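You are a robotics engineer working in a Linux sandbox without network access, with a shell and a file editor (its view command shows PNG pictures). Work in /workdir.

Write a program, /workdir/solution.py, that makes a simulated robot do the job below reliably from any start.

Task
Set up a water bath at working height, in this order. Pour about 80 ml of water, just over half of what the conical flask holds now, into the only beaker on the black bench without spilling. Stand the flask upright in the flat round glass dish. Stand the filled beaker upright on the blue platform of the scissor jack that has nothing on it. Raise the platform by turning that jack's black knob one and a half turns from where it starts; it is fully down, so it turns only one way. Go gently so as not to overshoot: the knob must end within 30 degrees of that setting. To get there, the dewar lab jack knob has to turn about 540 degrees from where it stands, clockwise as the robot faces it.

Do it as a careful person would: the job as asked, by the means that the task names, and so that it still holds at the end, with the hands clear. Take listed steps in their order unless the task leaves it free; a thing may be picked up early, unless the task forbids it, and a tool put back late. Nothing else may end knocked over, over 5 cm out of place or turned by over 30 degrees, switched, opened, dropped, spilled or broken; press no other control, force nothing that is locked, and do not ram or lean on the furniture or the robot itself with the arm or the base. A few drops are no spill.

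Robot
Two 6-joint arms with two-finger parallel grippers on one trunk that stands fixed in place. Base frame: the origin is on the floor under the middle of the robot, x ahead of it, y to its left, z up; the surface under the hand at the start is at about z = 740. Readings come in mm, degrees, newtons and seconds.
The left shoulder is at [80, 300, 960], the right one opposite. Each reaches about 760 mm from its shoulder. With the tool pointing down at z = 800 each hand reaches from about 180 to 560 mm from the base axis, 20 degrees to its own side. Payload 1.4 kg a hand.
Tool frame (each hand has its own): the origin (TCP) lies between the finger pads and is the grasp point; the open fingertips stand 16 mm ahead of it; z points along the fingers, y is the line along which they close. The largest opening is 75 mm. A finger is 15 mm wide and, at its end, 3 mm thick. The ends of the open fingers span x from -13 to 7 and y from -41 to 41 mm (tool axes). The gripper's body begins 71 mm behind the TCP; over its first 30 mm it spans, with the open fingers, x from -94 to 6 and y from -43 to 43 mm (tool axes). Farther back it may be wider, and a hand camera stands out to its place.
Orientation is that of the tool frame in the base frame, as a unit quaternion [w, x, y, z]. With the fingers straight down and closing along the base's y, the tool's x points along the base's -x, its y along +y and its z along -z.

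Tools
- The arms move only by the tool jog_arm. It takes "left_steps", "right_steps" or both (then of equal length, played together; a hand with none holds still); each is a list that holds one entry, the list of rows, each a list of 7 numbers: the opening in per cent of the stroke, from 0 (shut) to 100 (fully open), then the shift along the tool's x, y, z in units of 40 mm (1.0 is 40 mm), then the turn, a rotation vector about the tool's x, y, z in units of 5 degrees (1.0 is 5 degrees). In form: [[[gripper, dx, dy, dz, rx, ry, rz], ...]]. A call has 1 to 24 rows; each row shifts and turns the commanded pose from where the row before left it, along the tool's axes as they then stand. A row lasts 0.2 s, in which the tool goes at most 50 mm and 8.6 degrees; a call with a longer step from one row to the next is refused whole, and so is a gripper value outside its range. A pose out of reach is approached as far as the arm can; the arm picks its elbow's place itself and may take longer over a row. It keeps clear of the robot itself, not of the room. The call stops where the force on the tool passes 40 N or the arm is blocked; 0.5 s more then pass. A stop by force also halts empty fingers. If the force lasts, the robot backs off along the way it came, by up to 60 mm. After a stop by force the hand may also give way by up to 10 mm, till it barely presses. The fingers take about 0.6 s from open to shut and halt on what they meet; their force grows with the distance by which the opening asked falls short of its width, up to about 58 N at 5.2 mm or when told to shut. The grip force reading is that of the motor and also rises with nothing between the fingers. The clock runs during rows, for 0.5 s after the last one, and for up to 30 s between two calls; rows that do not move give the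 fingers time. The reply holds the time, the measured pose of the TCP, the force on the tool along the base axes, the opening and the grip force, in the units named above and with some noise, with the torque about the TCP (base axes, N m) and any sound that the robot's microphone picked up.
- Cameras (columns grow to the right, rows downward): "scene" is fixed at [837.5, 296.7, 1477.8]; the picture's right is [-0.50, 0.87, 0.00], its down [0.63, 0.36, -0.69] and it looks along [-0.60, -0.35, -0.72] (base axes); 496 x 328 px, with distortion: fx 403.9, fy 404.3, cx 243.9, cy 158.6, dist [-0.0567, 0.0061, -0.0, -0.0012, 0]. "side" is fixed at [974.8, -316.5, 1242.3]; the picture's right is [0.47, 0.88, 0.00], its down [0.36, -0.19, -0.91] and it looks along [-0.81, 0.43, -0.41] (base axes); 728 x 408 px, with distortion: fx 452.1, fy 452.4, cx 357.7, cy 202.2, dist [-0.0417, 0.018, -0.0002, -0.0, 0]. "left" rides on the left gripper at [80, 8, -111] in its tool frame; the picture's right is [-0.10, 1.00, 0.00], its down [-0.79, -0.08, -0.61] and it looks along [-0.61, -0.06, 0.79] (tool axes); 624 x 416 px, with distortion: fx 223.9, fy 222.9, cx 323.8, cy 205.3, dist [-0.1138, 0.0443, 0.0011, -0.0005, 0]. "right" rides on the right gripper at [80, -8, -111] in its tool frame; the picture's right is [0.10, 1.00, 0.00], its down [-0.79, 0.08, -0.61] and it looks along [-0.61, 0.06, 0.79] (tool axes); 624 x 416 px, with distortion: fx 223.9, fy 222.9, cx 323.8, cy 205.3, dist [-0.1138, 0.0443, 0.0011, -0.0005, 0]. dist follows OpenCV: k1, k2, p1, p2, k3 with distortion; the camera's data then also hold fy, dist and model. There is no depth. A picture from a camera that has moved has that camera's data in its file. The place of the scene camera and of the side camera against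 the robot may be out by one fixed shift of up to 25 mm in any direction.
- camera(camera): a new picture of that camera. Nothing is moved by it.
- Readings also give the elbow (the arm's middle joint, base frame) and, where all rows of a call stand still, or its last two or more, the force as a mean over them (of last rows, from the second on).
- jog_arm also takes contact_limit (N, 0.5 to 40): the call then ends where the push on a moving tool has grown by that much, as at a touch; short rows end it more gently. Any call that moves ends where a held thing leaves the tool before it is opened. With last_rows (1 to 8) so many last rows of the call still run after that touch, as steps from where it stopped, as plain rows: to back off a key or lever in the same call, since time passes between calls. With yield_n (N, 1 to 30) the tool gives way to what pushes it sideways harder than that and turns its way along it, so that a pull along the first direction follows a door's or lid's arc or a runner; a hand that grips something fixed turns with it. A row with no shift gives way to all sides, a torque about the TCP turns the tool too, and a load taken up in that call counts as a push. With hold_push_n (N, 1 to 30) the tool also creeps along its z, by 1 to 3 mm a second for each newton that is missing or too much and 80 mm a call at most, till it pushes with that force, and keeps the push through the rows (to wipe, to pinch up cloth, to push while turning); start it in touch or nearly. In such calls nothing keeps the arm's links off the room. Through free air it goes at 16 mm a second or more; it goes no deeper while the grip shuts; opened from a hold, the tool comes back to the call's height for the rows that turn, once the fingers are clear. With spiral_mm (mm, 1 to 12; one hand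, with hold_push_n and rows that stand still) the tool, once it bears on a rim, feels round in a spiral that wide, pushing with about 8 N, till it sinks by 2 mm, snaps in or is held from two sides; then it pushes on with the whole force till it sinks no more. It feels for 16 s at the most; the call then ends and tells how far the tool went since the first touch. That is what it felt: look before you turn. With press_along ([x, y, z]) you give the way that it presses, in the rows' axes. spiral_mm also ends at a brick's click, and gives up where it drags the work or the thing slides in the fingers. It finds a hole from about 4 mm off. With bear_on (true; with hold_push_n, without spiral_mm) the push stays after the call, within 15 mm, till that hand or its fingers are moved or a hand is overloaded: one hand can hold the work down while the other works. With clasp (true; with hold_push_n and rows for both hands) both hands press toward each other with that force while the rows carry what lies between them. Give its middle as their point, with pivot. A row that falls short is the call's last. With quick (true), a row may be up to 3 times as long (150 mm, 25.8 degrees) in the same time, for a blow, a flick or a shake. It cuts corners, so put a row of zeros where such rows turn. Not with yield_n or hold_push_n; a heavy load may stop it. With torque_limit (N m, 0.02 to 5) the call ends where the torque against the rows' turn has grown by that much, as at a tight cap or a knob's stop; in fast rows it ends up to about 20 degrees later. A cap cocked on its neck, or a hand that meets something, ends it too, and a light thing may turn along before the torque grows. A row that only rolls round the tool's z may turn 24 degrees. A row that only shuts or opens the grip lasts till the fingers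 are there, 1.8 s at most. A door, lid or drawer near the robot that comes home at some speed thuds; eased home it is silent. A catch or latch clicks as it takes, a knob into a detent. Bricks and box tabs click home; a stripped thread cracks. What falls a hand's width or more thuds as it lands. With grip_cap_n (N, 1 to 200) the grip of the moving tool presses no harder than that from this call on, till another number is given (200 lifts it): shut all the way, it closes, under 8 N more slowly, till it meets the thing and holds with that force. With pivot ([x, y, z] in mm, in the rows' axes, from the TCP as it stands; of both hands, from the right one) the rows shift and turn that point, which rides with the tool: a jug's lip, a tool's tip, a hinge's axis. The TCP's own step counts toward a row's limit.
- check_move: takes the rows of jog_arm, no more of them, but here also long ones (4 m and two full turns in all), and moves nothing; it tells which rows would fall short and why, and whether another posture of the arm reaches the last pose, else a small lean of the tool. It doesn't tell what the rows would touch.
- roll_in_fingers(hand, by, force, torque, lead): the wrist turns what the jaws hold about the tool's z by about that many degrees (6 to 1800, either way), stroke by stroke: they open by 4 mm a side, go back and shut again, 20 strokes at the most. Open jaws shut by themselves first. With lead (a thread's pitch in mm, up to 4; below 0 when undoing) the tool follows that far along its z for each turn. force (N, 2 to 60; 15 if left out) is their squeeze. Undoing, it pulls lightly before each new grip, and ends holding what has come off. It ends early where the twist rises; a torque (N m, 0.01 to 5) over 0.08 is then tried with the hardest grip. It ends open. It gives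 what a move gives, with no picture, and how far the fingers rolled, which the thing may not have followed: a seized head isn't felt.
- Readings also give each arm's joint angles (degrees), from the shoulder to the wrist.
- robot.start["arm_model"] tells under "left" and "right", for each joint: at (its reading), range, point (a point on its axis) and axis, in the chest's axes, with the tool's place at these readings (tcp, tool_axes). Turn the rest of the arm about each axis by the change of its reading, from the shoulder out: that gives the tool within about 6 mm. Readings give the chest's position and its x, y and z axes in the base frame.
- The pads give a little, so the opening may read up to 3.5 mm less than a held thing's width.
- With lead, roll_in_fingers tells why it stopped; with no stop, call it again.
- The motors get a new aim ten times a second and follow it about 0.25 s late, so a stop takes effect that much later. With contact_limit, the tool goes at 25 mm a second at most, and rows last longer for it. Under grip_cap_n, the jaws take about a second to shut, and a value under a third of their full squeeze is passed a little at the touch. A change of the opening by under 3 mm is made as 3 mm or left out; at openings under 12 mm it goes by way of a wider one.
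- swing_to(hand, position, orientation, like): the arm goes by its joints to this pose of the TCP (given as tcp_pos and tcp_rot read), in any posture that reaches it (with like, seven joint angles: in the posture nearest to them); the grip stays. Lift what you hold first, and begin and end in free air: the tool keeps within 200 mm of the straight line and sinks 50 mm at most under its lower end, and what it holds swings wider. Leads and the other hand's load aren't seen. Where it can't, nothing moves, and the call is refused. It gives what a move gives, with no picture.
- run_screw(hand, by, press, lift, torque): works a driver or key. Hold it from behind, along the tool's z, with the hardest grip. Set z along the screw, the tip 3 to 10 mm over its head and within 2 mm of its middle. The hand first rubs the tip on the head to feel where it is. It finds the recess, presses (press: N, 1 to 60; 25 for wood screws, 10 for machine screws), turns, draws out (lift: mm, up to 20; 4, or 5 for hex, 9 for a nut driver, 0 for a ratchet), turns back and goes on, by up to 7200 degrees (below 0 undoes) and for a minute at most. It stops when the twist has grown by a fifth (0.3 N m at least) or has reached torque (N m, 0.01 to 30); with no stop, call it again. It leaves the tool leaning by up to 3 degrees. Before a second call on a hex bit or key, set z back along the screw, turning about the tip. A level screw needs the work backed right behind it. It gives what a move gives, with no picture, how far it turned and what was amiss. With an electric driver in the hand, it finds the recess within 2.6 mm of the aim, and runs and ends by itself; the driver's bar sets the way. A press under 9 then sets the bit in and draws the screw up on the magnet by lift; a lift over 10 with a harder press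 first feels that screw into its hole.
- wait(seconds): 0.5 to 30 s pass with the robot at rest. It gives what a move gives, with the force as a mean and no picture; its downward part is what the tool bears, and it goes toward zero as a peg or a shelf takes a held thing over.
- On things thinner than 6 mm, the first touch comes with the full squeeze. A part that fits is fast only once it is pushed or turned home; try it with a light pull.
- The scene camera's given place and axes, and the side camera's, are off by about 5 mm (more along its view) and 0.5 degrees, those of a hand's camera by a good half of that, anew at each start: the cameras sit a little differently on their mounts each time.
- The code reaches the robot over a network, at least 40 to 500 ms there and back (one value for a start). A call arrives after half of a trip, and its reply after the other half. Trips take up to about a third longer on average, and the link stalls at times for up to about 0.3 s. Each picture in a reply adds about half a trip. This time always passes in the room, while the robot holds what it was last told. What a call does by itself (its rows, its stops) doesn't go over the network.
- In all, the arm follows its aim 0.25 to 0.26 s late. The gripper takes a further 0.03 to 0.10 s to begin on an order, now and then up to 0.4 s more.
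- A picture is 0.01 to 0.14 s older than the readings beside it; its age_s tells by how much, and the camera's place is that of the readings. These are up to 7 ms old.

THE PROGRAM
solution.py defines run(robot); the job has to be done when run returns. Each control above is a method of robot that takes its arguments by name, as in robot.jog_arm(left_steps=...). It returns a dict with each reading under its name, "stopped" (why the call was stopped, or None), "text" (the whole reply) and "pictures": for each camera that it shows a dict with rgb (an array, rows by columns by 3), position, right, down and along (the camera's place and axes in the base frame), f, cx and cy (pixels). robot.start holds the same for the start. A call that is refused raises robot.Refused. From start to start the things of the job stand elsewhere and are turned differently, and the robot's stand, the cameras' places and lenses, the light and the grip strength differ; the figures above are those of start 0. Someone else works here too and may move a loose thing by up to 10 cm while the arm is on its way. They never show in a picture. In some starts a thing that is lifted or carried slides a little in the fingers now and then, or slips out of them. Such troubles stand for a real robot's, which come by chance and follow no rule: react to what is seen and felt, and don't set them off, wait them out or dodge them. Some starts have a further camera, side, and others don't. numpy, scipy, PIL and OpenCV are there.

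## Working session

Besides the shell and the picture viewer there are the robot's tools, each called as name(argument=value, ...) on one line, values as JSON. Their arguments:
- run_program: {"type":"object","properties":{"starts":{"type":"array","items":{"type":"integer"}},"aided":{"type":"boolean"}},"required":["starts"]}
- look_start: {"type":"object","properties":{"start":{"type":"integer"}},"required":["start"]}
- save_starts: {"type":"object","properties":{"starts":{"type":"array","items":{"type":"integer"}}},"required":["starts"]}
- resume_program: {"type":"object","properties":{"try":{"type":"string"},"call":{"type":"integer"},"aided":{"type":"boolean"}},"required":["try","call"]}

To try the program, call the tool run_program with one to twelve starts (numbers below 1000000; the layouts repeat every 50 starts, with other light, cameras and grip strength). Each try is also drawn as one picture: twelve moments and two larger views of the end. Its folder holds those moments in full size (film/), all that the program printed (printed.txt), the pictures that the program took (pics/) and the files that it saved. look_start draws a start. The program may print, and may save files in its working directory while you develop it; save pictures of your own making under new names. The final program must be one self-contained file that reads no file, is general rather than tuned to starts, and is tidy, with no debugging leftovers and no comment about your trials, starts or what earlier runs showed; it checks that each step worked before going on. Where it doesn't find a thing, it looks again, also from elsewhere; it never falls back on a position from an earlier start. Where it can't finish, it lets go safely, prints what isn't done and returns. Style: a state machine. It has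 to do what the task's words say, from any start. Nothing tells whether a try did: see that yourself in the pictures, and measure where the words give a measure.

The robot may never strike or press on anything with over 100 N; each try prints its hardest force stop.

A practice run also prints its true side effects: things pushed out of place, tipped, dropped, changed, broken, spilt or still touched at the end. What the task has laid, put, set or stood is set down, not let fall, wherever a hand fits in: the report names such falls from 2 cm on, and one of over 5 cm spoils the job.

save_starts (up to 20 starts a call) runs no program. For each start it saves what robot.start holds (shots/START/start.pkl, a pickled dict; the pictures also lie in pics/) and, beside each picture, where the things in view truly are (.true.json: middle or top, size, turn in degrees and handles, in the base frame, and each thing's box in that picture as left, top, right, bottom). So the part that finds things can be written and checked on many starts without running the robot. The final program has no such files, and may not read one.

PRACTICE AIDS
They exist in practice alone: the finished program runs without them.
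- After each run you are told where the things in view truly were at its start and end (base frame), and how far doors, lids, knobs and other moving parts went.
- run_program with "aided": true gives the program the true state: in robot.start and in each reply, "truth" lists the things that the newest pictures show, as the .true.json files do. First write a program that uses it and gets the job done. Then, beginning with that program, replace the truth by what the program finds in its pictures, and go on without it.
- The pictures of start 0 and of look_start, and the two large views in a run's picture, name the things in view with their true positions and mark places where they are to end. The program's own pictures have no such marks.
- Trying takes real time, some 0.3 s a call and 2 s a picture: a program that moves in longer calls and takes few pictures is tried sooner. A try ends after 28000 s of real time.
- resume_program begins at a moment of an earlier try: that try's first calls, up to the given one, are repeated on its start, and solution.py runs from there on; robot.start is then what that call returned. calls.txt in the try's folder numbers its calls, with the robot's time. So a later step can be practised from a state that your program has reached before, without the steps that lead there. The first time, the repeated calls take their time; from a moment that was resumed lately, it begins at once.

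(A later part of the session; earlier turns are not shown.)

```bash
cd /workdir && cat src/p9_job.py
```

```text
# ---------------------------------------------------------------- the job

WANTED_ML, WANTED_TURN = 80.0, 540.0
FLASK_KG, BEAKER_KG = 0.26, 0.09  # as they stand at the start
POURING_DIPS, FLASK_DIPS, BEAKER_DIPS = (15, 25, 40), (55, 40, 70), (35, 45)
POISED = (55.0, 62.0)  # tilt and extra height at which the flask arrives over the beaker
BRIMMING, STEEPEST = 70.0, 104.0  # tilts between which the water runs
POUR_SWEEP = ((96.0, 0.0), POISED, (80.0, 0.0), (55.0, 0.0), (68.0, 0.0))
SEAT_OFFSETS = ((-1.5, 0), (-1.5, 4), (-1.5, -4), (-7, 0), (3.5, 0), (-7, 5), (-7, -5), (3.5, 5), (3.5, -5), (-1.5, 8), (-1.5, -8))
LOST_MOTION = 2.0  # how far the hand falls short of its readings after a reversal


def pouring(beaker, way, grasp, tilt, higher=0.0):
    """The tool's pose with the flask's lip over the beaker, tipped toward the azimuth way[0] and spun by way[1]."""
    az, spin = way
    tip = turn(tilt * heading(az + 90))
    above_rim = np.interp(tilt, (50, 60, 70, 80, 90), (64, 49, 38, 30, 26)) + higher
    lip = beaker + (BEAKER.height + above_rim) * UP + 2 * heading(az)
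    return compose((lip - tip @ (145 * UP + 16 * heading(az)), tip @ rot_z(az + spin)), invert(grasp))


def at_knob(jack, angle, side, turned=0.0, radius=28.0):
    """Tool pose with the fingers on the knob's two faces, `angle` degrees from straight above toward the jack's left."""
    outward = jack.R @ rot_x(-angle)[:, 2]
    closing = side * jack.R[:, 0]
    centre = jack.to_base([KNOB_X, 0, KNOB_Z + KNOB_RISE * turned])
    return centre + radius * outward, np.c_[np.cross(outward, closing), closing, -outward]


class Job(Hands):
    """A state machine: each state does one step, checks it, and returns the state that follows."""

    ATTEMPTS = 10

    def __init__(self, robot):
        super().__init__(robot)
        self.pourer, self.helper, self.pouring_dip = "right", "left", POURING_DIPS[0]
        self.poured, self.turned, self.first_phase = 0.0, 0.0, None
        self.open_steps = [("pouring 80 ml into the beaker", self.arrange, [FLASK, BEAKER, DISH]),
                           ("standing the flask in the dish", self.stand_flask, [FLASK, BEAKER, DISH]),
                           ("standing the beaker on the jack", self.stand_beaker, [BEAKER]),
                           ("turning the knob", self.turn_knob, [])]

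    def run(self):
        state, troubles = self.prepare, 0
        while state is not None:
            try:
                state = state()
            except (Trouble, self.robot.Refused) as trouble:
                print("Trouble:", trouble)
                troubles += 1
                state = self.recover if troubles < self.ATTEMPTS else None
        self.withdraw()
        for name, *_ in self.open_steps:
            print("Not done:", name)

    # ---- states

    def prepare(self):
        self.find_jack()
        self.survey([FLASK, BEAKER, DISH])
        self.pourer = "left" if self.jack.to_own(self.places[FLASK])[1] > 0 else "right"
        self.helper = OTHER[self.pourer]
        return self.next_step

    def next_step(self):
        return self.open_steps[0][1] if self.open_steps else None

    def step_done(self):
        del self.open_steps[0]
        return self.next_step

    def recover(self):
        """Frees the hands and takes stock of the bench again."""
        if self.calibration.jack is None:
            return self.prepare
        for hand in SIDE:
            self.free_hand(hand)
        for hand in SIDE:
            self.park(hand)
        loose = self.open_steps[0][2]
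        if loose and all(self.places.get(thing, BENCH * UP)[2] == BENCH for thing in loose):
            self.survey(loose)
        return self.next_step

    def arrange(self):
        """Sees that the beaker stands where the flask can be tipped over it."""
        flask = self.places[FLASK]
        self.pouring_dip = self.plan_transfer(FLASK, [flask], [self.pourer], POURING_DIPS)[1]
        grasp, place = nominal_grasp(FLASK, self.pouring_dip), self.locate(BEAKER, self.helper)
        if self.plan_pour(place, grasp, 9):
            return self.pour
        hand, dip, _ = self.plan_transfer(BEAKER, [place], [self.helper], BEAKER_DIPS)
        for needed in (14, 9):
            for spot in self.spare_places(hand, BEAKER, nominal_grasp(BEAKER, dip), place, needed):
                if self.plan_pour(spot, grasp, needed):
                    self.take(hand, BEAKER, dip, BEAKER_KG + self.poured / 1000)
                    self.stand(hand, spot)
                    self.locate(BEAKER, hand)
                    return self.pour
        raise Trouble("there is no place to pour")

    def pour(self):
        arm, watcher = self.arms[self.pourer], self.arms[self.helper]
        if arm.thing is None:
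            self.take(self.pourer, FLASK, self.pouring_dip, FLASK_KG - self.poured / 1000)
        known = self.places[BEAKER]
        plan = self.plan_pour(known, arm.grasp, 9) or self.plan_pour(known, arm.grasp, 3)
        if not plan:
            return self.put_flask_back
        way, watch = plan
        self.go(self.helper, watch)
        self.carry(self.pourer, pouring(known, way, arm.grasp, *POISED))
        self.check_grip(self.pourer)
        beaker = self.spot(BEAKER, watcher.look())
        if beaker is None or apart(beaker, known) > 8:
            self.locate(BEAKER, self.helper)
            return self.pour
        self.places[BEAKER] = beaker
        try:
            filled = self.fill(beaker, way)
        finally:
            self.tip_to(beaker, way, POISED[0], 2.5)
            arm.move(pouring(beaker, way, arm.grasp, *POISED), 12)
        if not filled:
            return self.pour
        self.step_done()
        return self.put_flask_back

    def put_flask_back(self):
        self.stand(self.pourer, self.arms[self.pourer].taken_from)
        return self.next_step

    def stand_flask(self):
        """Takes the flask anew with steep fingers, so that the camera shows its foot, and feels it into the dish."""
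        self.park(self.helper)
        if self.places[FLASK][2] > BENCH and FLASK not in self.leans:
            return self.check_flask
        dish = self.places[DISH] if FLASK in self.leans else self.locate(DISH, self.pourer)
        hand, dip, _ = self.plan_transfer(FLASK, [dish + IN_DISH * UP], [self.pourer, self.helper], FLASK_DIPS)
        self.take(hand, FLASK, dip, FLASK_KG - self.poured / 1000)
        for _ in range(3):
            if self.seat_flask(hand, self.aim_at_dish(hand)):
                return self.check_flask
        raise Trouble("the flask does not go into the dish")

    def check_flask(self):
        foot = self.places[FLASK]
        views = [self.look_at(self.pourer, foot + 40 * UP, swing, 45, 260) for swing in (-25, 30)]
        match, place, lean = FLASK.fit_lean(list(filter(None, views)), foot)
        if match < FLASK.threshold:
            self.places[FLASK] = at_height(foot, BENCH)
            raise Trouble("the flask is not seen in the dish")
        if np.linalg.norm(lean) > 4.5:
            self.places[FLASK], self.leans[FLASK] = place - 1.5 * UP, lean
            raise Trouble("the flask leans in the dish")
        self.park(self.pourer)
        return self.step_done

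    def stand_beaker(self):
        if self.places[BEAKER][2] == PLATE_TOP:
            return self.check_beaker
        self.locate(BEAKER, self.helper)
        toward = unit(at_height(arm_root(self.helper) - self.jack.origin, 0))
        goals = [at_height(self.jack.origin + offset * toward, PLATE_TOP) for offset in (0, 15, 30)]
        hand, dip, goal = self.plan_transfer(BEAKER, goals, [self.helper, self.pourer], BEAKER_DIPS)
        self.take(hand, BEAKER, dip, BEAKER_KG + self.poured / 1000)
        self.stand(hand, goal)
        return self.check_beaker

    def check_beaker(self):
        for hand, swing in itertools.product((self.helper, self.pourer), (0, 30)):
            view = self.look_at(hand, self.places[BEAKER] + 30 * UP, swing, 45, 260)
            if view and self.spot(BEAKER, view) is not None:
                return self.step_done
        self.places[BEAKER] = at_height(self.places[BEAKER], BENCH)
        raise Trouble("the beaker is not seen on the platform")

    def turn_knob(self):
        for hand in SIDE:
            self.park(hand)
        hand, side, first, last = self.plan_strokes()
        watcher, watch = self.plan_knob_view(hand, side, first, last)
        self.arms[hand].grip(34)
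        for _ in range(40):
            self.go(watcher, watch)
            self.read_knob(self.arms[watcher])
            left = WANTED_TURN - self.turned
            if abs(left) < 8:
                return self.step_done
            stroke, middle = left / np.ceil(abs(left) / (first - last)), (first + last) / 2
            self.stroke(hand, side, middle + stroke / 2, middle - stroke / 2)
        raise Trouble("the knob does not follow the hand")

    def withdraw(self):
        """Leaves both hands empty and clear, as far as that can be done safely."""
        for action, hand in itertools.product((self.free_hand, self.park) if self.open_steps else (self.park,), SIDE):
            try:
                action(hand)
            except (Trouble, self.robot.Refused) as trouble:
                print("Trouble:", trouble)

    # ---- pouring

    def plan_pour(self, beaker, grasp, needed):
        """A way of tipping the flask over a beaker, and a pose to watch it from, with this margin; or None.

        The stream runs more forward than sideways of the hand, so that it misses the lower finger.
        """
        hand = self.pourer
        room = self.room(hand, [FLASK, BEAKER], PARKED)
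        room.posts.append((beaker, 27, BENCH + 80))
        bearing, load = azimuth(beaker - arm_root(hand)), balls_at(FLASK.balls(), grasp)
        ways = [(bearing + side * a, -side * spin) for spin in (30, 40) for a in range(50, 141, 10) for side in (1, -1)]
        sweeps = [[pouring(beaker, way, grasp, *stage) for stage in POUR_SWEEP] for way in ways]
        margins = np.array([self.margin(hand, sweep, room, 35, load, needed) for sweep in sweeps])
        for i in np.argsort(-np.minimum(margins, 15), kind="stable")[:8]:
            if margins[i] > needed:
                watch = self.plan_watch(beaker, np.array([np.vstack([
                    arm_balls(hand, self.arms[hand].joints(pose), 35), balls_at(load, pose)]) for pose in sweeps[i]]))
                if watch is not None:
                    return ways[i], watch
        return None

    def plan_watch(self, beaker, swept):
        """A pose from which the helper's camera sees the water rise, clear of the pouring arm's sweep; or None."""
        hand, point = self.helper, beaker + 25 * UP
        room = self.room(hand, [BEAKER])
        room.posts.append((beaker, BEAKER.radius, BENCH + BEAKER.height))
        room.other_arm = np.vstack([room.other_arm, *swept])
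        sight = Room(self.jack, other_arm=np.vstack(swept[[0, 2]]))
        options = []
        for az in azimuth(beaker - arm_root(hand)) + np.arange(-90, 91, 15):
            behind = np.array([[*(beaker + d * heading(az + a) + 2 * UP), 0] for d in (60, 105) for a in (-15, 15)])
            backdrop = min(sight.gaps(behind, False).min(), 0) / 2
            options += [(distance / 20 + abs(roll) / 20 + elevation / 4 - backdrop, az, elevation, distance, 25, roll)
                        for elevation in (28, 36) for distance in (240, 280, 320) for roll in (0, -40, 40)]
        for _, *option in sorted(options):
            pose = look_pose(hand, point, *option)
            if self.margin(hand, [pose], room, enough=8) > 8:
                eye = pose[0] + pose[1] @ CAMERA_PLACE[hand]
                line = np.array([[*(point + (eye - point) * t), 15] for t in np.linspace(0.2, 0.9, 8)])
                if sight.gaps(line, False).min() > 0:
                    return pose
        return None

    def tip_to(self, beaker, way, tilt, pace):
        """Tips the flask about its lip, by `pace` degrees a row."""
        arm = self.arms[self.pourer]
        now = np.arccos(compose(arm.aim, arm.grasp)[1][2, 2]) / DEG
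        stations = [pouring(beaker, way, arm.grasp, t) for t in np.linspace(now, tilt, int(abs(tilt - now) / 5) + 2)]
        arm.lead(smooth([arm.aim] + stations, 4 * pace, pace))

    def fill(self, beaker, way):
        """Tips the flask little by little until the beaker holds enough. Returns False if the beaker is moved."""
        arm, watcher = self.arms[self.pourer], self.arms[self.helper]
        tilt = BRIMMING
        self.tip_to(beaker, way, tilt, 2.5)
        arm.settle(tolerance=3, tries=2)
        views = [watcher.glance() for _ in range(2)]
        place, match = BEAKER.refine(views, beaker)
        gauge = LevelGauge(views, place, self.poured == 0)

        def read(pause, count):
            self.robot.wait(seconds=pause)
            views = [watcher.glance() for _ in range(count)]
            if BEAKER.refine(views[-1:], place)[1] < 0.55 * BEAKER.threshold:
                return False
            self.poured = float(np.median([gauge.millilitres(view) for view in views]))
            arm.mass = FLASK_KG - self.poured / 1000
            return True

        while match > 0.7 * BEAKER.threshold and tilt < STEEPEST:
            tilt += 1.8 if self.poured == 0 else np.clip((WANTED_ML - self.poured) / 25, 0.4, 1.3)
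            self.tip_to(beaker, way, tilt, 0.5)
            if not read(*((1.0, 1) if self.poured < 45 else (2.5, 2))):
                return False
            if self.poured > WANTED_ML - 3:
                self.tip_to(beaker, way, tilt - 7, 1.5)
                if not read(5.0, 3):
                    return False
                if self.poured > WANTED_ML - 5:
                    return True
        if tilt < STEEPEST:
            return False
        raise Trouble("the water does not run")

    # ---- the dish

    def plan_dish_view(self, hand):
        """A tool pose near the dish from which the camera sees it past the held flask."""
        arm, dish = self.arms[hand], self.places[DISH]
        az = self.plan_grip(hand, FLASK, dish + IN_DISH * UP, arm.grasp)[0]
        if az is None:
            raise Trouble("the dish is out of reach")
        rim = dish + np.array([50 * heading(a) for a in range(0, 360, 30)])

        def poses_of(option):
            swing, ahead, aside, height = option
            pose = holding(dish + rot_z(az + swing) @ [ahead, aside, height], az + swing, arm.grasp)
            eye = pose[0] + pose[1] @ CAMERA_PLACE[hand]
            seen = (rim - eye) @ pose[1] @ CAMERA_AXES[hand]
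            seen = seen[:, :2] / seen[:, 2:]
            clear = (seen[:, 1] > -0.95).all() and (seen[:, 1] < -0.1).all() and (abs(seen[:, 0]) < 1.2).all()
            return [pose] if clear and not Room.robot_hides(eye, dish) else [moved(pose, 1e4 * UP)]

        options = [(swing, ahead, aside, height) for height in (30, 65, 100) for swing in (0, -20, 20, -45, 45)
                   for ahead in (0, -30, -60, -90, -130) for aside in (-110, 110)]
        option, margin = self.best(hand, options, poses_of, self.room(hand, other=PARKED), arm.width, arm.load_balls, 15)
        if margin < 3:
            raise Trouble("the dish cannot be seen with the flask in hand")
        return poses_of(option)[0]

    def aim_at_dish(self, hand):
        """Looks at the dish and the held flask in one picture. Returns the place to aim the flask's foot at."""
        arm = self.arms[hand]
        for _ in range(3):
            known = self.places[DISH]
            self.carry(hand, self.plan_dish_view(hand))
            dish = self.spot(DISH, self.check_grip(hand))
            if dish is None:
                break
            self.places[DISH] = dish
            if apart(dish, known) < 7:
                return dish + LOST_MOTION * unit(at_height(dish - arm.load_pose[0], 0))
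        raise Trouble("the dish is not where it was")

    def seat_flask(self, hand, aim):
        """Sets the foot on the dish's rim, then lightly here and there until it sinks in; lets go if it does."""
        arm = self.arms[hand]
        az = self.bring(hand, aim, 30)

        def touch(ahead, aside):
            arm.move(holding(aim + rot_z(az) @ [ahead, aside, IN_DISH + 10], az, arm.grasp), 5)
            arm.settle(tries=3)
            arm.move(moved(arm.aim, -15 * UP), 2.5)
            arm.rest(2)
            return arm.load_pose[0][2] - BENCH

        rim = touch(8, 0)
        for offset in SEAT_OFFSETS if rim > IN_DISH - 1 else ():
            if IN_DISH - 3 < touch(*offset) < rim - 1.05:
                arm.relax()
                self.places[DISH] = at_height(arm.load_pose[0], BENCH)
                self.let_go(hand, self.places[DISH] + IN_DISH * UP)
                return True
        arm.move(moved(arm.aim, 25 * UP), 6)
        return False

    # ---- the knob

    def plan_strokes(self):
        """The hand, the way round it is held, and the first and last angle of its longest free stroke."""
        best = (None, 1, 0, 0)
        for hand, side in itertools.product(SIDE, (1, -1)):
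            room, free = self.room(hand, other=PARKED), []
            for angle in range(-50, 56, 5):
                q, clear = (self.calibration.joints_for(hand, at_knob(self.jack, angle, side, 0, r)) for r in (28, 73))
                if min(joint_margin(q), joint_margin(clear)) > 5 and room.gaps(arm_balls(hand, q, 20)[FAR_FROM_TIPS]).min() > 8:
                    free.append(angle)
                    if free[-1] - free[0] > best[2] - best[3]:
                        best = (hand, side, free[-1], free[0])
                else:
                    free = []
        if best[2] - best[3] < 20:
            raise Trouble("the knob is out of reach")
        return best

    def plan_knob_view(self, hand, side, first, last):
        """The hand and pose that see the knob's face best; the idle hand has to keep clear of the strokes."""
        centre, idle_room = self.jack.to_base([KNOB_FACE, 0, KNOB_Z]), self.room(OTHER[hand])
        idle_room.other_arm = np.vstack([arm_balls(hand, self.arms[hand].joints(at_knob(self.jack, a, side, 0, r)), 34)
                                         for a in np.linspace(first, last, 6) for r in (28, 73)])
        options = []
        for watcher, room, bonus in ((OTHER[hand], idle_room, 0.1), (hand, None, 0.0)):
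            pose = self.viewpoint(watcher, centre, self.jack.yaw, 30, 230, 30, room)
            if pose is not None:
                facing = unit(centre - pose[0] - pose[1] @ CAMERA_PLACE[watcher]) @ self.jack.R[:, 0]
                options.append((facing + bonus, watcher, pose))
        if not options:
            raise Trouble("the knob cannot be seen")
        return max(options, key=lambda option: option[0])[1:]

    def read_knob(self, arm):
        """Corrects the count of degrees turned by where the knob's lobes are seen."""
        arm.rest(2)
        phase, match = lobe_phase(arm.glance(), self.jack, KNOB_Z + KNOB_RISE * self.turned)
        if match > 0.4:
            if self.first_phase is None:
                self.first_phase = phase - self.turned
            self.turned += wrap(phase - self.first_phase - self.turned, 360 / LOBES)

    def stroke(self, hand, side, first, last):
        """Pinches the knob's faces, swings the hand round its axis, and lets go."""
        arm = self.arms[hand]

        def pose(angle, radius=28.0, more=0.0):
            return at_knob(self.jack, angle, side, self.turned + more, radius)

        def angle_now():
            outward = -arm.pose[1][:, 2] @ self.jack.R
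            return np.arctan2(outward[1], outward[2]) / DEG

        if self.at_the_knob(hand):
            arm.lead(smooth([arm.aim] + [pose(a, 55) for a in np.linspace(angle_now(), first, 6)], 15, 6))
        else:
            self.go(hand, pose(first, 73))
        arm.move(pose(first), 7)
        arm.settle(tolerance=2.5, tries=2)
        arm.grip(0, rows=2)
        if not 10 < arm.width < 24:
            raise Trouble("the fingers missed the knob")
        before = angle_now()
        try:
            arm.lead(smooth([pose(a, more=first - a) for a in np.linspace(first, last, 13)], 10, 4))
        finally:
            self.turned += 0.97 * (before - angle_now())
        arm.grip(34, rows=2)
        arm.move(pose(last, 55), 9)


def run(robot):
    Job(robot).run()
```

```bash
cd /workdir && cat src/p8_hands.py src/p7_rig.py
```

```text
# ---------------------------------------------------------------- handling the glassware

GRIP_HEIGHT, GRIP_WIDTH = {FLASK: 116.0, BEAKER: 50.0}, {FLASK: 33.0, BEAKER: 69.0}
AZIMUTHS = sorted(range(-110, 111, 10), key=abs)
SIGHT_DIP = 32.0  # with flatter fingers the camera does not show the foot of a held thing
IN_DISH = 10.0  # the flask's foot is as wide as the dish, and comes to rest this high in it
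TO_THE_BEAD = 26.0  # a flask that slides through the fingers is caught by its bead


def nominal_grasp(thing, dip):
    """The thing's pose in the tool's axes, with the fingers `dip` degrees below level; its own x is where they head."""
    return invert((GRIP_HEIGHT[thing] * UP, tool_axes(0, dip)))


def dip_of(grasp):
    return -np.arcsin(grasp[1][2, 2]) / DEG


def holding(place, az, grasp, axes=np.eye(3)):
    """The tool's pose when what it holds is at a place, upright unless `axes` lean, and the fingers head to `az`."""
    return compose((place, axes @ rot_z(az)), invert(grasp))


def backed_off(pose, distance):
    return moved(pose, -distance * pose[1][:, 2])


def sighting(grip, grasp, distance=75.0):
    """A pose short of a grip, with the fingers dipped so far that the camera shows the whole thing."""
    p, R = backed_off(grip, distance)
    return p, R @ rot_y(max(10.0, 43 - dip_of(grasp)))


def apart(a, b):
    return np.linalg.norm((a - b)[:2])


class Hands(Rig):
    """Takes things and stands them down."""

    def plan_grip(self, hand, thing, place, grasp):
        """From which azimuth the hand can take the thing at a place, or leave it there: (azimuth, margin)."""
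        bearing = azimuth(place - arm_root(hand))
        there = [other for other, known in self.places.items() if other is thing or apart(known, place) < 25]

        def poses_of(az):
            pose = holding(place, az, grasp)
            return pose, backed_off(pose, 75), moved(pose, 30 * UP), sighting(pose, grasp)

        return self.best(hand, [bearing + a for a in AZIMUTHS], poses_of, self.room(hand, there, PARKED), plenty=20)

    def plan_transfer(self, thing, goals, hands, dips):
        """The first hand, dip and goal with room to take the thing from its place to there, else the roomiest."""
        best = (None, 2.0)
        for hand, dip in itertools.product(hands, dips):
            grasp = nominal_grasp(thing, dip)
            at_start = self.plan_grip(hand, thing, self.places[thing], grasp)[1]
            for goal in goals if at_start > best[1] else ():
                margin = min(at_start, self.plan_grip(hand, thing, goal, grasp)[1])
                if margin >= 12:
                    return hand, dip, goal
                if margin > best[1]:
                    best = ((hand, dip, goal), margin)
        if best[0] is None:
            raise Trouble("there is no room to move the %s" % thing.name)
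        return best[0]

    def spare_places(self, hand, thing, grasp, near, needed):
        """Free places on the bench where the hand can leave the thing with this margin, the nearest first."""
        spots = self.jack.to_base(plan_grid((-50, 0), 300, 20, BENCH).reshape(-1, 3))
        gaps = self.room(hand, [thing], PARKED).gaps(np.c_[spots + 20 * UP, np.full(len(spots), thing.radius)], False)
        spots = spots[(gaps > 22) & (self.jack.to_own(spots)[:, 0] > BENCH_EDGE + 50)]
        return (spot for spot in sorted(spots, key=lambda spot: apart(spot, near))
                if self.plan_grip(hand, thing, spot, grasp)[1] > needed)

    def close_in(self, hand, thing, grasp):
        """Brings the open fingers round a thing, looking as it goes. Returns the azimuth to which they head."""
        arm = self.arms[hand]
        for _ in range(5):
            known, axes = self.places[thing], self.axes_of(thing)
            az, margin = self.plan_grip(hand, thing, known, grasp)
            if margin < 2:
                raise Trouble("the %s cannot be gripped where it stands" % thing.name)
            self.go(hand, sighting(holding(known, az, grasp, axes), grasp))
            place = self.spot(thing, arm.look())
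            if place is None:
                self.locate(thing, hand)
                continue
            self.places[thing] = place
            if apart(place, known) > 7:
                continue
            arm.move(sighting(holding(place, az, grasp, axes), grasp, 48), 10)
            nearer, match = thing.refine([arm.look()], place, axes)
            if match > 0.6 * thing.threshold and apart(nearer, place) < 4:
                self.places[thing] = (place + nearer) / 2
                grip = holding(self.places[thing], az, grasp, axes)
                arm.move(backed_off(grip, 35), 8)
                arm.settle(tolerance=2, tries=2)
                arm.move(grip, 7)
                arm.settle(tolerance=2, tries=2)
                return az
            arm.move(sighting(holding(place, az, grasp, axes), grasp), 10)
        raise Trouble("the %s does not stay in place" % thing.name)

    def take(self, hand, thing, dip, mass):
        """Grips a thing and lifts it clear."""
        arm, grasp = self.arms[hand], nominal_grasp(thing, dip)
        arm.grip(75)
        az = self.close_in(hand, thing, grasp)
        arm.grip(0, rows=2)
        if abs(arm.width - GRIP_WIDTH[thing]) > 5:
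            raise Trouble("the fingers missed the %s" % thing.name)
        arm.thing, arm.taken_from, arm.held_width = thing, self.places.pop(thing), arm.width
        place, axes = compose(invert(arm.pose), (arm.taken_from, self.axes_of(thing) @ rot_z(az)))
        arm.grasp = (place * [1, 0, 1], rot_y(turn_of(axes @ grasp[1].T)[1]) @ grasp[1])
        self.leans.pop(thing, None)
        arm.target = arm.joints(arm.pose)
        arm.bear(mass)
        arm.move(holding(arm.taken_from + 28 * UP, az, arm.grasp), 8)
        self.check_grip(hand)

    def follow_load(self, hand):
        """Looks how the held thing lies in the fingers now. Returns the picture, and whether it has slid down."""
        arm = self.arms[hand]
        view = arm.look()
        if arm.width < arm.held_width - 7:
            raise Trouble("the %s has slipped out" % arm.thing.name)
        whole = dip_of(arm.grasp) > SIGHT_DIP
        shape, pivots = HELD_FLASK if arm.thing is FLASK else arm.thing, range(-12, 13, 2) if whole else (-3, 0, 3)
        kept, lower = (fit_in_hand(shape, view, arm.pose, arm.grasp, pivots, slides, (-1, 0, 1), 1.2)
                       for slides in (np.arange(-6, 8, 1.5), np.arange(-36, -11, 1.5)))
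        slid = lower[0] > kept[0] + 0.07
        if arm.thing is FLASK and arm.width > arm.held_width + 1.2:
            slid, arm.grasp = True, (arm.grasp[0] - TO_THE_BEAD * arm.grasp[1][:, 2], arm.grasp[1])
        elif slid:
            arm.grasp = lower[1]
        elif whole and arm.thing is FLASK:
            arm.grasp = fit_in_hand(FLASK, view, arm.pose, arm.grasp, np.arange(-16, 16.1, 0.5), [0], np.arange(-3, 3.1, 0.5), 0.8)[1]
        elif whole and abs(dip_of(kept[1]) - dip_of(arm.grasp)) > 5:
            arm.grasp = kept[1]
        arm.held_width = arm.width
        return view, slid

    def check_grip(self, hand):
        """Makes sure that the thing is still held as it was taken. Returns the picture."""
        view, slid = self.follow_load(hand)
        if slid:
            raise Trouble("the %s has slid in the fingers" % self.arms[hand].thing.name)
        return view

    def bring(self, hand, place, height):
        """Carries the held thing to hang upright over a place. Returns the azimuth to which the fingers head."""
        arm = self.arms[hand]
        az, margin = self.plan_grip(hand, arm.thing, place, arm.grasp)
        if margin < 0:
            raise Trouble("the %s cannot be set down there" % arm.thing.name)
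        self.carry(hand, holding(place + height * UP, az, arm.grasp))
        return az

    def lower(self, hand, place):
        """Lowers the held thing upright onto a place. Returns whether it came all the way down."""
        arm = self.arms[hand]
        foot, axes = arm.load_pose
        if apart(foot, place) < 15 and foot[2] < place[2] + 12:
            az = azimuth(axes[:, 0])
        else:
            az = self.bring(hand, place, 28)
            self.follow_load(hand)
            arm.move(holding(place + 18 * UP, az, arm.grasp), 6)
            arm.settle(tolerance=2.5, tries=3)
        arm.move(holding(place - UP, az, arm.grasp), 3)
        arm.rest(2)
        return arm.load_pose[0][2] < place[2] + 8

    def stand(self, hand, place):
        """Sets the held thing down at a place; if something is in the way there, at a spare place on the bench."""
        arm = self.arms[hand]
        if not self.lower(hand, place) and place[2] == BENCH:
            arm.move(moved(arm.aim, 35 * UP), 8)
            spare = (spot for spot in self.spare_places(hand, arm.thing, arm.grasp, place, 9) if apart(spot, place) > 110)
            place = next(spare, place)
            self.lower(hand, place)
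        self.let_go(hand, place)

    def let_go(self, hand, place):
        """Hands the weight over to the support, opens the fingers and draws them away."""
        arm = self.arms[hand]
        arm.bear(0.0)
        self.places[arm.thing], arm.thing = place, None
        arm.grip(75, rows=2)
        arm.move(backed_off(arm.aim, 75), 8)

    def free_hand(self, hand):
        """After trouble: stands down what the hand still holds, or else opens it and draws it back."""
        arm = self.arms[hand]
        arm.rest(2)
        if arm.thing is not None and arm.width > arm.held_width - 7:
            arm.regain_step()
            return self.stand(hand, arm.taken_from)
        if arm.thing is not None:
            self.places[arm.thing], arm.thing = self.landing(arm.load_pose[0]), None
            arm.bear(0.0)
        if arm.opening < 100 or self.room(hand).clearance(hand, arm.q, arm.width) < 5:
            arm.grip(34 if self.at_the_knob(hand) else 75, rows=2)
            arm.move(backed_off(arm.aim, 60), 8)
        arm.regain_step()

    def landing(self, point):
        """Where a thing comes to stand that leaves the fingers at this point."""
        if (abs(self.jack.to_own(point)[:2]) < PLATE_HALF - BEAKER.radius).all():
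            return at_height(point, PLATE_TOP)
        return at_height(point, BENCH + IN_DISH * (DISH in self.places and apart(point, self.places[DISH]) < 20))

    def at_the_knob(self, hand):
        return np.linalg.norm(self.jack.to_own(self.arms[hand].pose[0]) - [KNOB_X, 0, KNOB_Z]) < 66


# ---------------------------------------------------------------- both arms in the room

PARKED = np.array([-8.0, 0, 85, 60, 90, 0])
SURVEY_VIEWS = (((-70, 230, -30, 58, 330), (-70, 230, 25, 55, 330)),
                ((-130, 330, 0, 62, 280), (20, 220, 0, 55, 280), (-170, 120, 0, 60, 280)))
OTHER = {"left": "right", "right": "left"}
JACK_VIEWS = ((0, 52, 320), (-45, 58, 290), (35, 50, 335), (-20, 65, 300), (15, 45, 360))


class Rig:
    """The two arms, what is known of the bench, and the moves and looks that the steps are made of."""

    def __init__(self, robot):
        self.robot = robot
        self.calibration = Calibration()
        self.arms = {hand: Arm(robot, hand, self.calibration) for hand in SIDE}
        self.places, self.leans = {}, {}
        self.rough_jack, self.ceiling = None, 925.0

    @property
    def jack(self):
        return self.calibration.jack or self.rough_jack

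    def axes_of(self, thing):
        return turn(self.leans.get(thing, np.zeros(3)))

    def room(self, hand, without=(), other=None):
        """What this hand must keep clear of; `other` stands in for the other arm's joint angles."""
        neighbour = self.arms[OTHER[hand]]
        posts = [(place, radius, place[2] + top) for thing, place in self.places.items() if thing not in without
                 for radius, top in thing.posts]
        if other is None or neighbour.thing is not None:
            other = neighbour.q
        balls = arm_balls(neighbour.hand, other, neighbour.width)
        if neighbour.thing is not None:
            balls = np.vstack([balls, balls_at(neighbour.thing.balls(), neighbour.load_pose)])
        return Room(self.jack, posts, balls, self.ceiling)

    def go_joints(self, hand, q, without=()):
        arm = self.arms[hand]
        if self.room(hand).arm_gaps(arm_balls(hand, q)).min() < 15:
            self.park(OTHER[hand])
        path = find_route(hand, arm.target, q, self.room(hand, without), arm.width)
        if path is None and self.park(OTHER[hand]):
            path = find_route(hand, arm.target, q, self.room(hand, without), arm.width)
        if path is None:
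            raise Trouble("the %s arm has no free way" % hand)
        arm.sag = np.zeros(6)
        if arm.follow_joints(path):
            raise Trouble("the %s arm was stopped on its way" % hand)

    def go(self, hand, pose, without=()):
        self.go_joints(hand, self.arms[hand].joints(pose), without)

    def park(self, hand):
        """Draws an empty arm back out of the way. Returns whether it moved."""
        arm = self.arms[hand]
        if arm.thing is not None or abs(arm.target - PARKED).max() < 1:
            return False
        path = find_route(hand, arm.target, PARKED, self.room(hand), arm.width)
        if path is None:
            return False
        arm.sag = np.zeros(6)
        arm.follow_joints(path)
        arm.regain_step()
        return True

    def viewpoint(self, hand, point, az, elevation, distance, above=22.0, room=None):
        """The free pose nearest to the wanted one from which the hand's camera sees a point, or None."""
        room = room or self.room(hand, other=PARKED)
        options = sorted(itertools.product((0, -10, 10, -20, 20, -35, 35, -50, 50), (0, -6, 6, -13, 13, 20),
                                           (0, -20, 20, -40, 40), (0, 40)),
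                         key=lambda o: abs(o[0]) + 2 * abs(o[1]) + abs(o[2]) / 4 + o[3] / 2)
        for more_az, more_elevation, roll, more_distance in options:
            pose = look_pose(hand, point, az + more_az, elevation + more_elevation, distance + more_distance, above, roll)
            q = self.calibration.joints_for(hand, pose)
            eye = pose[0] + pose[1] @ CAMERA_PLACE[hand]
            if joint_margin(q) > 5 and room.clearance(hand, q) > 15 and not room.robot_hides(eye, point):
                return pose
        return None

    def look_at(self, hand, point, swing, elevation, distance, spread=0.3):
        """A picture of a point, taken `swing` degrees off the line from the shoulder, inward if positive."""
        az = azimuth(point - arm_root(hand)) + swing * SIDE[hand]
        pose = self.viewpoint(hand, point, az, elevation, distance)
        if pose is None:
            return None
        self.go(hand, pose)
        return self.arms[hand].look(spread)

    def find_jack(self):
        """Finds the jack and calibrates both arms against it."""
        for arm in self.arms.values():
            arm.grip(75)
            arm.move(moved(arm.aim, max(0.0, 960 - arm.aim[0][2]) * UP))
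        first = [View(name, picture) for name, picture in self.robot.start["pictures"].items()]
        for view in first:
            if view.name in SIDE:
                view.hide_hand(75)
        self.rough_jack = find_platform(first, (540, 0), 300)[0]
        self.calibration.jack = None
        if not any(self.sight_jack(hand) for hand in ("right", "left")):
            raise Trouble("the empty scissor jack was not found")
        for hand in ("right", "left"):
            self.calibrate(hand)

    def sight_jack(self, hand):
        """Looks for the platform with one hand, and tells by its sides' lengths which way the jack faces."""
        for spot in (self.rough_jack.origin, (540, 0), (540, -200), (540, 200)):
            view = self.look_at(hand, at_height(spot, PLATE_TOP), 0, 52, 320)
            jack, share = find_platform([view], spot, 260) if view else (None, 0)
            if share > 0.6:
                break
        else:
            return False
        self.rough_jack = jack
        views = [view] + [self.look_at(hand, at_height(jack.origin, PLATE_TOP), *way) for way in JACK_VIEWS[1:3]]
        trials = []
        for yaw in (jack.yaw - 90, jack.yaw, jack.yaw + 90):
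            if abs(yaw) < 70:
                trial = Calibration(Jack(*jack.origin[:2], yaw))
                for view in filter(None, views):
                    trial.add(copy.deepcopy(view), 1.3 if len(trial.views) < 2 else 0.5)
                trials.append(trial)
        best = max(trials, key=Calibration.merit)
        if len(best.views) >= 2:
            vars(self.calibration).update(vars(best))
        return self.calibration.jack is not None

    def calibrate(self, hand):
        for way in JACK_VIEWS:
            count = sum(view.name == hand for view in self.calibration.views)
            if count >= 3:
                return
            self.look_at(hand, at_height(self.jack.origin, PLATE_TOP), *way, spread=1.3 if count < 2 else 0.5)
        if sum(view.name == hand for view in self.calibration.views) < 2:
            raise Trouble("the %s camera could not be aligned with the jack" % hand)

    def free_places(self, thing, centre, half, cell):
        """Places on the bench round `centre` where the thing could be standing."""
        places = plan_grid(centre, half, cell, BENCH).reshape(-1, 3)
        room = Room(self.jack, [(place, other.radius, BENCH + 50) for other, place in self.places.items()
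                                if other is not thing and place[2] < BENCH + 20])
        gap = room.gaps(np.c_[places + 6 * UP, np.zeros(len(places))], bench=False)
        own = self.jack.to_own(places)
        return places[(gap > thing.radius - 12) & (own[:, 0] > BENCH_EDGE) & (own[:, 0] < 190) & (abs(own[:, 1]) < 520)]

    def spot(self, thing, view, half=125.0):
        """Where one picture shows the thing near its last known place, or None."""
        known = self.places[thing]
        places = self.free_places(thing, known, half, 3.0) if known[2] == BENCH else plan_grid(known, 45, 3.0, known[2])
        place, match = thing.search([view], places.reshape(-1, 3), self.axes_of(thing))
        return place if match > thing.threshold else None

    def survey(self, things):
        """Searches the whole work area for these things, from more and more viewpoints."""
        for thing in things:
            self.places.pop(thing, None)
            self.leans.pop(thing, None)
        self.ceiling, views = 890.0, {hand: [] for hand in SIDE}
        for ways in SURVEY_VIEWS:
            for hand in SIDE:
                for ahead, aside, *way in ways:
                    views[hand].append(self.look_at(hand, self.jack.to_base([ahead, aside * SIDE[hand], BENCH]), *way))
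                self.park(hand)
            for thing in (thing for thing in things if thing not in self.places):
                place, match = max((thing.search(list(filter(None, views[hand])), self.free_places(
                    thing, self.jack.to_base([-30, 250 * side, 0]), 300, 4.0)) for hand, side in SIDE.items()),
                    key=lambda found: found[1])
                if match > thing.threshold:
                    self.places[thing] = place
            if all(thing in self.places for thing in things):
                self.ceiling = None
                return
        raise Trouble("not found: the " + ", the ".join(thing.name for thing in things if thing not in self.places))

    def locate(self, thing, hand):
        """Looks at a thing from close by until two looks in a row agree on where it stands."""
        last = self.places.get(thing)
        for attempt, swing in enumerate((0, -30, 25, 0, -30, 25)):
            if attempt == 3 or thing not in self.places:
                self.survey([thing])
            view = self.look_at(hand, self.places[thing] + 0.3 * thing.height * UP, swing, 52, 260)
            place = view and self.spot(thing, view)
            if place is not None:
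                self.places[thing] = place
                if last is not None and np.linalg.norm(place - last) < 7:
                    return place
                last = place
        raise Trouble("the %s could not be located" % thing.name)

    def margin(self, hand, poses, room, opening=75.0, load=None, enough=-90.0):
        """The least of joint margin (degrees) and clearance (mm) over these poses; stops early below `enough`."""
        least = np.inf
        for pose in poses:
            q = self.calibration.joints_for(hand, pose)
            least = min(least, joint_margin(q))
            if least > enough:
                least = min(least, room.clearance(hand, q, opening, load))
            if least <= enough:
                break
        return least

    def best(self, hand, options, poses_of, room, opening=75.0, load=None, plenty=25.0):
        """The first of the options with plenty of margin, else the one with the most: (option, margin)."""
        best = (None, -20.0)
        for option in options:
            margin = self.margin(hand, poses_of(option), room, opening, load, best[1])
            if margin > best[1]:
                best = (option, margin)
            if margin >= plenty:
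                break
        return best

    def carry(self, hand, goal):
        """Takes the held thing to a tool pose in free air: up as far as needed, round the shoulder, and down."""
        arm, root = self.arms[hand], arm_root(hand)
        start = arm.aim

        def route(height, inward):
            ends = [(at_height(p, max(p[2], height)), R) for p, R in (start, goal)]
            bearings, radii = zip(*((azimuth(p - root), np.hypot(*(p - root)[:2])) for p, _ in ends))
            turning = [rot_z(-bearing) @ R for bearing, (_, R) in zip(bearings, ends)]
            swing, twist = wrap(bearings[1] - bearings[0]), turn_of(turning[1] @ turning[0].T)
            across = [(at_height(root + (np.interp(t, (0, 1), radii) - inward * np.sin(np.pi * t)) * heading(bearings[0] + swing * t),
                                 np.interp(t, (0, 1), (ends[0][0][2], ends[1][0][2]))),
                       rot_z(bearings[0] + swing * t) @ turn(twist * t) @ turning[0]) for t in np.linspace(0, 1, 13)]
            return [start, *across, goal]

        def poses_of(option):
            stations = route(*option)
            return [pose for a, b in zip(stations, stations[1:]) for pose in between(a, b, 25, 8)]

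        lowest = max(start[0][2], goal[0][2])
        options = [(lowest + up, inward) for up in (0, 30, 60, 100, 140) for inward in (0, 50, -50, 100, -100)]
        for attempt in range(2):
            room = self.room(hand)
            wanted = min(15.0, self.margin(hand, (start, goal), room, arm.width, arm.load_balls) - 1)
            option, margin = self.best(hand, options, poses_of, room, arm.width, arm.load_balls, wanted)
            if margin >= min(wanted, 6) and margin > -5:
                return arm.lead(smooth(route(*option), 14, 3))
            self.park(OTHER[hand])
        raise Trouble("there is no free way for the %s" % arm.thing.name)
```

```bash
cd /workdir && cat src/p5_arm.py src/p6_plan.py
```

```text
# ---------------------------------------------------------------- moving an arm

class Trouble(Exception):
    """A step did not work."""


class Arm:
    """Moves one hand to true poses, allowing for the calibration and for the lag and sag of its soft joints."""

    LAG = np.array([0.18, 0.6, 0.42, 0.27, 0.29, 0.3])
    STIFFNESS = np.array([80.0, 80, 80, 10, 10, 10])

    def __init__(self, robot, hand, calibration):
        self.robot, self.hand, self.calibration = robot, hand, calibration
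        self.opening = 100.0
        self.sag, self.direction = np.zeros(6), np.zeros(6)
        self.thing, self.grasp, self.taken_from, self.mass, self.held_width = None, None, None, 0.0, 0.0
        self.read(robot.start)
        self.command, self.target, self.in_step = self.reading, self.q, True

    def read(self, reply):
        w, x, y, z = reply[self.hand + "_tcp_rot"]
        self.reading = (np.array(reply[self.hand + "_tcp_pos"], float), Rotation.from_quat([x, y, z, w]).as_matrix())
        self.q = np.delete(np.array(reply[self.hand + "_joint angles"], float), 2)
        self.width = float(reply[self.hand + "_grip_width"])
        self.force = np.array(reply.get(self.hand + "_mean force", reply[self.hand + "_contact_force"]), float)
        self.reply = reply

    @property
    def pose(self):
        """Where the tool truly is."""
        p0, R0 = forward(self.hand, self.q)
        p, R = self.calibration.true_pose(self.hand, self.q)
        return p + R @ R0.T @ (self.reading[0] - p0), R @ R0.T @ self.reading[1]

    @property
    def load_pose(self):
        """Where the held thing truly is."""
        return compose(self.pose, self.grasp)

    @property
    def load_balls(self):
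        return None if self.thing is None else balls_at(self.thing.balls(), self.grasp)

    @property
    def aim(self):
        """The true pose that the tool was last sent to."""
        return self.calibration.true_pose(self.hand, self.target)

    def joints(self, pose):
        q = self.calibration.joints_for(self.hand, pose)
        if joint_margin(q) < -6:
            raise Trouble("a pose is out of the %s arm's reach" % self.hand)
        return np.clip(q, JOINT_LOW + 1, JOINT_HIGH - 1)

    def droop(self, q):
        """Degrees by which the load pulls each joint off its command."""
        if not self.mass:
            return np.zeros(6)
        centre = (self.grasp[0] + 45 * self.grasp[1][:, 2], np.eye(3))
        heights = np.array([compose(forward(self.hand, q + d), centre)[0][2] for d in np.vstack([np.zeros(6), np.eye(6)])])
        return -9.81e-3 * self.mass * (heights[1:] - heights[0]) / DEG ** 2 / self.STIFFNESS

    def _command_for(self, q):
        moving = abs(q - self.target) > 0.04
        self.direction = np.where(moving, np.sign(q - self.target), self.direction)
        self.target = q
        command = q + self.sag + self.LAG * self.direction - self.droop(q)
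        return forward(self.hand, np.clip(command, JOINT_LOW + 0.3, JOINT_HIGH - 0.3))

    def _send(self, commands, **options):
        """Plays commanded poses as rows. Returns why the robot stopped, or None."""
        rows, last = [], self.command
        for command in commands:
            for p, R in between(last, command, 48, 8.4):
                rows.append([self.opening, *(last[1].T @ (p - last[0]) / 40), *(turn_of(last[1].T @ R) / 5)])
                last = (p, R)
        self.command = last
        for k in range(0, len(rows), 24):
            steps = [[[float(x) for x in row] for row in rows[k:k + 24]]]
            self.read(self.robot.jog_arm(**{self.hand + "_steps": steps}, **options))
            stop = self.reply["stopped"] or ("out of reach" if "hand out of reach" in self.reply["text"] else None)
            if stop:
                self.command, self.target, self.direction = self.reading, self.q, np.zeros(6)
                self.in_step = False
                return stop
        return None

    def regain_step(self):
        """After a stop the robot's commanded pose is known only roughly; an absolute move makes it exact again."""
        if self.in_step:
            return
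        x, y, z, w = Rotation.from_matrix(self.command[1]).as_quat()
        try:
            self.read(self.robot.swing_to(hand=self.hand, position=self.command[0].tolist(), orientation=[w, x, y, z],
                                          like=np.insert(self.q, 2, 0).tolist()))
            self.in_step = not self.reply["stopped"]
        except self.robot.Refused:
            pass

    def lead(self, poses):
        """One row for each true pose."""
        stop = self.follow_joints([self.joints(pose) for pose in poses])
        if stop:
            raise Trouble("the %s arm was stopped: %s" % (self.hand, stop))

    def follow_joints(self, path, **options):
        return self._send([self._command_for(q) for q in path], **options)

    def move(self, pose, step=20.0, angle=5.0):
        """Straight line to a true pose."""
        self.lead(smooth([self.aim, pose], step, angle))

    def rest(self, rows=2, **options):
        return self._send([self.command] * rows, **options)

    def bear(self, mass):
        """Takes up a weight (kg), or hands it over to what the thing stands on, without moving the tool."""
        commands, sag = [], self.sag
        for share, self.mass in zip(np.linspace(1, 0, 6), np.linspace(self.mass, mass, 6)):
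            self.sag, self.direction = sag * share, self.direction * share
            commands.append(self._command_for(self.target))
        return self._send(commands[1:])

    def relax(self):
        """Stops pressing and bearing: commands the pose that the tool has."""
        self.sag, self.direction, self.mass = np.zeros(6), np.zeros(6), 0.0
        self.target = self.joints(self.pose)
        return self._send(between(self.command, self._command_for(self.target), 3, 1))

    def grip(self, width, rows=1, **options):
        self.opening = float(np.clip(width / 0.75, 0, 100))
        return self.rest(rows, **options)

    def settle(self, pose=None, tolerance=1.0, tries=5):
        """Works the joints through their friction until the tool is at the pose. Returns the error left, in mm."""
        pose = self.aim if pose is None else pose
        goal = self.joints(pose)
        for attempt in range(tries + 1):
            p, R = self.pose
            error = np.linalg.norm(p - pose[0]) + 1.0 * np.linalg.norm(turn_of(R.T @ pose[1]))
            if error < tolerance or attempt == tries:
                return error
            miss = goal - self.joints(self.pose)
            wanted = abs(miss) > 0.06
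            self.sag = self.sag + wanted * (miss - (goal - self.target))
            self.direction = np.where(wanted, np.sign(miss), self.direction)
            self.target = np.where(wanted, goal, self.target)
            self._send([self._command_for(self.target)] * 2)

    def glance(self):
        """A picture from the hand's camera, placed by the calibration as it stands."""
        view = View(self.hand, self.robot.camera(camera=self.hand)["pictures"][self.hand])
        view.joints = self.q
        view.hide_hand(self.width)
        self.calibration.place(view)
        return view

    def look(self, spread=0.3):
        """A picture taken at rest; where it shows the jack, it also improves the calibration."""
        self.rest(2)
        view = self.glance()
        self.calibration.add(view, spread)
        return view


# ---------------------------------------------------------------- what the arms must keep clear of

SHOULDER_PLATE = ((-100, -450, 795), (168, 450, 853))
BENCH_EDGE = -238.0
FAR_FROM_TIPS = np.r_[3:5, 8:28]  # among the balls that cover an arm


def look_pose(hand, point, az, elevation, distance, above=22.0, roll=0.0):
    """Tool pose whose camera looks toward `az` and down at a point that lies `above` degrees up the picture."""
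    sight = rot_z(az) @ rot_y(90 + elevation)
    R = sight @ rot_z(90 + roll) @ rot_x(-above) @ CAMERA_AXES[hand].T
    return point - distance * sight[:, 2] - R @ CAMERA_PLACE[hand], R


def arm_balls(hand, q, opening=75.0):
    """Balls (x, y, z, radius) that cover the arm; the first ten are the fingers."""
    points, R = chain(hand, q)
    g = opening / 2
    tool = np.array([(x, s * (g + y), z, r) for s in (1, -1) for x, y, z, r in (
        (-3, 2, 8, 9), (-10, 7, -20, 15), (-15, 13, -55, 20), (-50, 13, -60, 17), (-82, 13, -64, 12))]
        + [(x, y, -84, 24) for x in (-22, -66) for y in (-24, 24)]
        + [(-44, 0, z, 35) for z in (-115, -145, -175)]
        + [(88, 0, -121, 24), (50, 0, -125, 11), (20, 0, -125, 11)], float)
    upward = unit(points[3] - points[2])
    outward = np.cross(upward, rot_z(-SIDE[hand] * q[0])[:, 1])
    links = [(*(points[3] + 55 * outward), 42), (*points[2], 45), (*points[1], 50)]
    links += [(*(points[1] + (points[2] - points[1]) * t), 38) for t in (0.25, 0.5, 0.75)]
    links += [(*(points[0] + (points[1] - points[0]) * t), 40) for t in (0.4, 0.7)]
    return np.vstack([balls_at(tool, (points[-1], R)), links])


def box_gap(points, low, high):
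    d = np.maximum(np.asarray(low) - points, points - np.asarray(high))
    return np.linalg.norm(np.maximum(d, 0), axis=1) + np.minimum(d.max(1), 0)


def post_gap(points, place, radius, top):
    d = np.c_[np.linalg.norm(points[:, :2] - place[:2], axis=1) - radius, points[:, 2] - top]
    return np.linalg.norm(np.maximum(d, 0), axis=1) + np.minimum(d.max(1), 0)


class Room:
    """Free space: above the bench, off the robot, the jack, the glassware and the clutter round the work area."""

    def __init__(self, jack, posts=(), other_arm=None, ceiling_of_unknown=None):
        self.jack, self.posts, self.other_arm, self.unknown = jack, list(posts), other_arm, ceiling_of_unknown

    @staticmethod
    def robot_hides(eye, point):
        line = np.linspace(0, 1, 15)[:, None]
        return (box_gap(eye + (point - eye) * line, *SHOULDER_PLATE) < 42 * line[:, 0]).any()

    def gaps(self, balls, bench=True):
        p, own = balls[:, :3], self.jack.to_own(balls[:, :3])
        gaps = [p[:, 2] - BENCH * bench,
                box_gap(p, *SHOULDER_PLATE),
                post_gap(p, np.array([-40.0, 0]), 40, 2000),
                box_gap(own, (*-PLATE_HALF, 0), (*PLATE_HALF, PLATE_TOP)),
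                box_gap(own, (-128, -28, 0), (0, 28, PLATE_TOP)),
                box_gap(own, (120, 120, 0), (900, 900, 905)), box_gap(own, (25, 325, 0), (900, 900, 840)),
                box_gap(own, (115, -900, 0), (900, -280, 935)), box_gap(own, (0, -900, 0), (900, -325, 785)),
                box_gap(own, (-120, -900, 0), (900, -570, 960))]
        gaps += [post_gap(p, *post) for post in self.posts]
        if self.unknown is not None:
            gaps.append(box_gap(own, (-250, -900, 0), (900, 900, self.unknown)))
        gaps = np.min(gaps, axis=0) - balls[:, 3]
        return gaps if self.other_arm is None else np.minimum(gaps, self.arm_gaps(balls))

    def arm_gaps(self, balls):
        apart = np.linalg.norm(balls[:, None, :3] - self.other_arm[None, :, :3], axis=2) - self.other_arm[:, 3]
        return apart.min(1) - balls[:, 3] - 15

    def clearance(self, hand, q, opening=75.0, load=None):
        """Least gap, in mm, between the room and the arm with the balls that it carries (tool axes)."""
        balls = arm_balls(hand, q, opening)
        gap = min(self.gaps(balls).min(), (post_gap(balls[:22, :3], arm_root(hand), 55, 1010) - balls[:22, 3]).min())
        if load is not None:
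            carried = balls_at(load, forward(hand, q))
            gap = min(gap, self.gaps(carried).min(), (post_gap(carried[:, :3], arm_root(hand), 55, 1010) - load[:, 3]).min())
        return gap


def joint_line(hand, a, b, step=30.0, angle=7.0):
    """Joint angles from a (left out) to b, in steps that move the tool by about `step` mm and `angle` degrees."""
    poses = [forward(hand, a + (b - a) * t) for t in np.linspace(0, 1, 5)]
    need = max(max(np.linalg.norm(v[0] - u[0]) / step, np.linalg.norm(turn_of(u[1].T @ v[1])) / angle)
               for u, v in zip(poses, poses[1:]))
    n = max(1, int(np.ceil(4 * need)))
    return [a + (b - a) * k / n for k in range(1, n + 1)]


def find_route(hand, start, goal, room, opening=75.0, wanted=15.0):
    """A path of joint angles for the empty hand: direct, or by way of raised postures. None if all are blocked."""
    def raised(q, up, back=0.0):
        p, R = forward(hand, q)
        for share in (1.0, 0.7, 0.4):
            for lean in (0, 10, 20, 35):
                higher = inverse(hand, (p + share * (up * UP - back * R[:, 2]),
                                        turn(-lean * rot_z(-SIDE[hand] * q[0])[:, 1]) @ R))
                if joint_margin(higher) > 0:
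                    return higher
        return q

    at_start, at_goal = (room.clearance(hand, q, opening) - 2 for q in (start, goal))
    tucked = np.array([(start[0] + goal[0]) / 2, 0, 80, 60, 90, (start[5] + goal[5]) / 2])
    ways = [[]] + [via for way in ((45, 30), (60, 0), (110, 60), (130, 0), (220, 0)) for via in (
        [raised(start, *way)], [raised(goal, *way)], [raised(start, *way), raised(goal, *way)])]
    ways += [[raised(start, *way), *middle, raised(goal, *way)] for way in ((110, 60), (130, 0))
             for middle in ([tucked], [np.r_[start[0], tucked[1:]], np.r_[goal[0], tucked[1:]]])]
    best = (None, -6.0)
    for via in ways:
        stations = [start, *via, goal]
        path = [q for a, b in zip(stations, stations[1:]) for q in joint_line(hand, a, b)]
        gone = np.cumsum([np.linalg.norm(forward(hand, a)[0] - forward(hand, b)[0]) for a, b in zip([start] + path, path)])
        needed = np.minimum(wanted, np.minimum(at_start + gone / 8, max(at_goal, 0) + (gone[-1] - gone) / 8))
        spare = min(room.clearance(hand, q, opening) - gap for q, gap in zip(path, needed))
        if spare > best[1]:
            best = (path, spare)
        if spare >= 0:
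            break
    return best[0]
```

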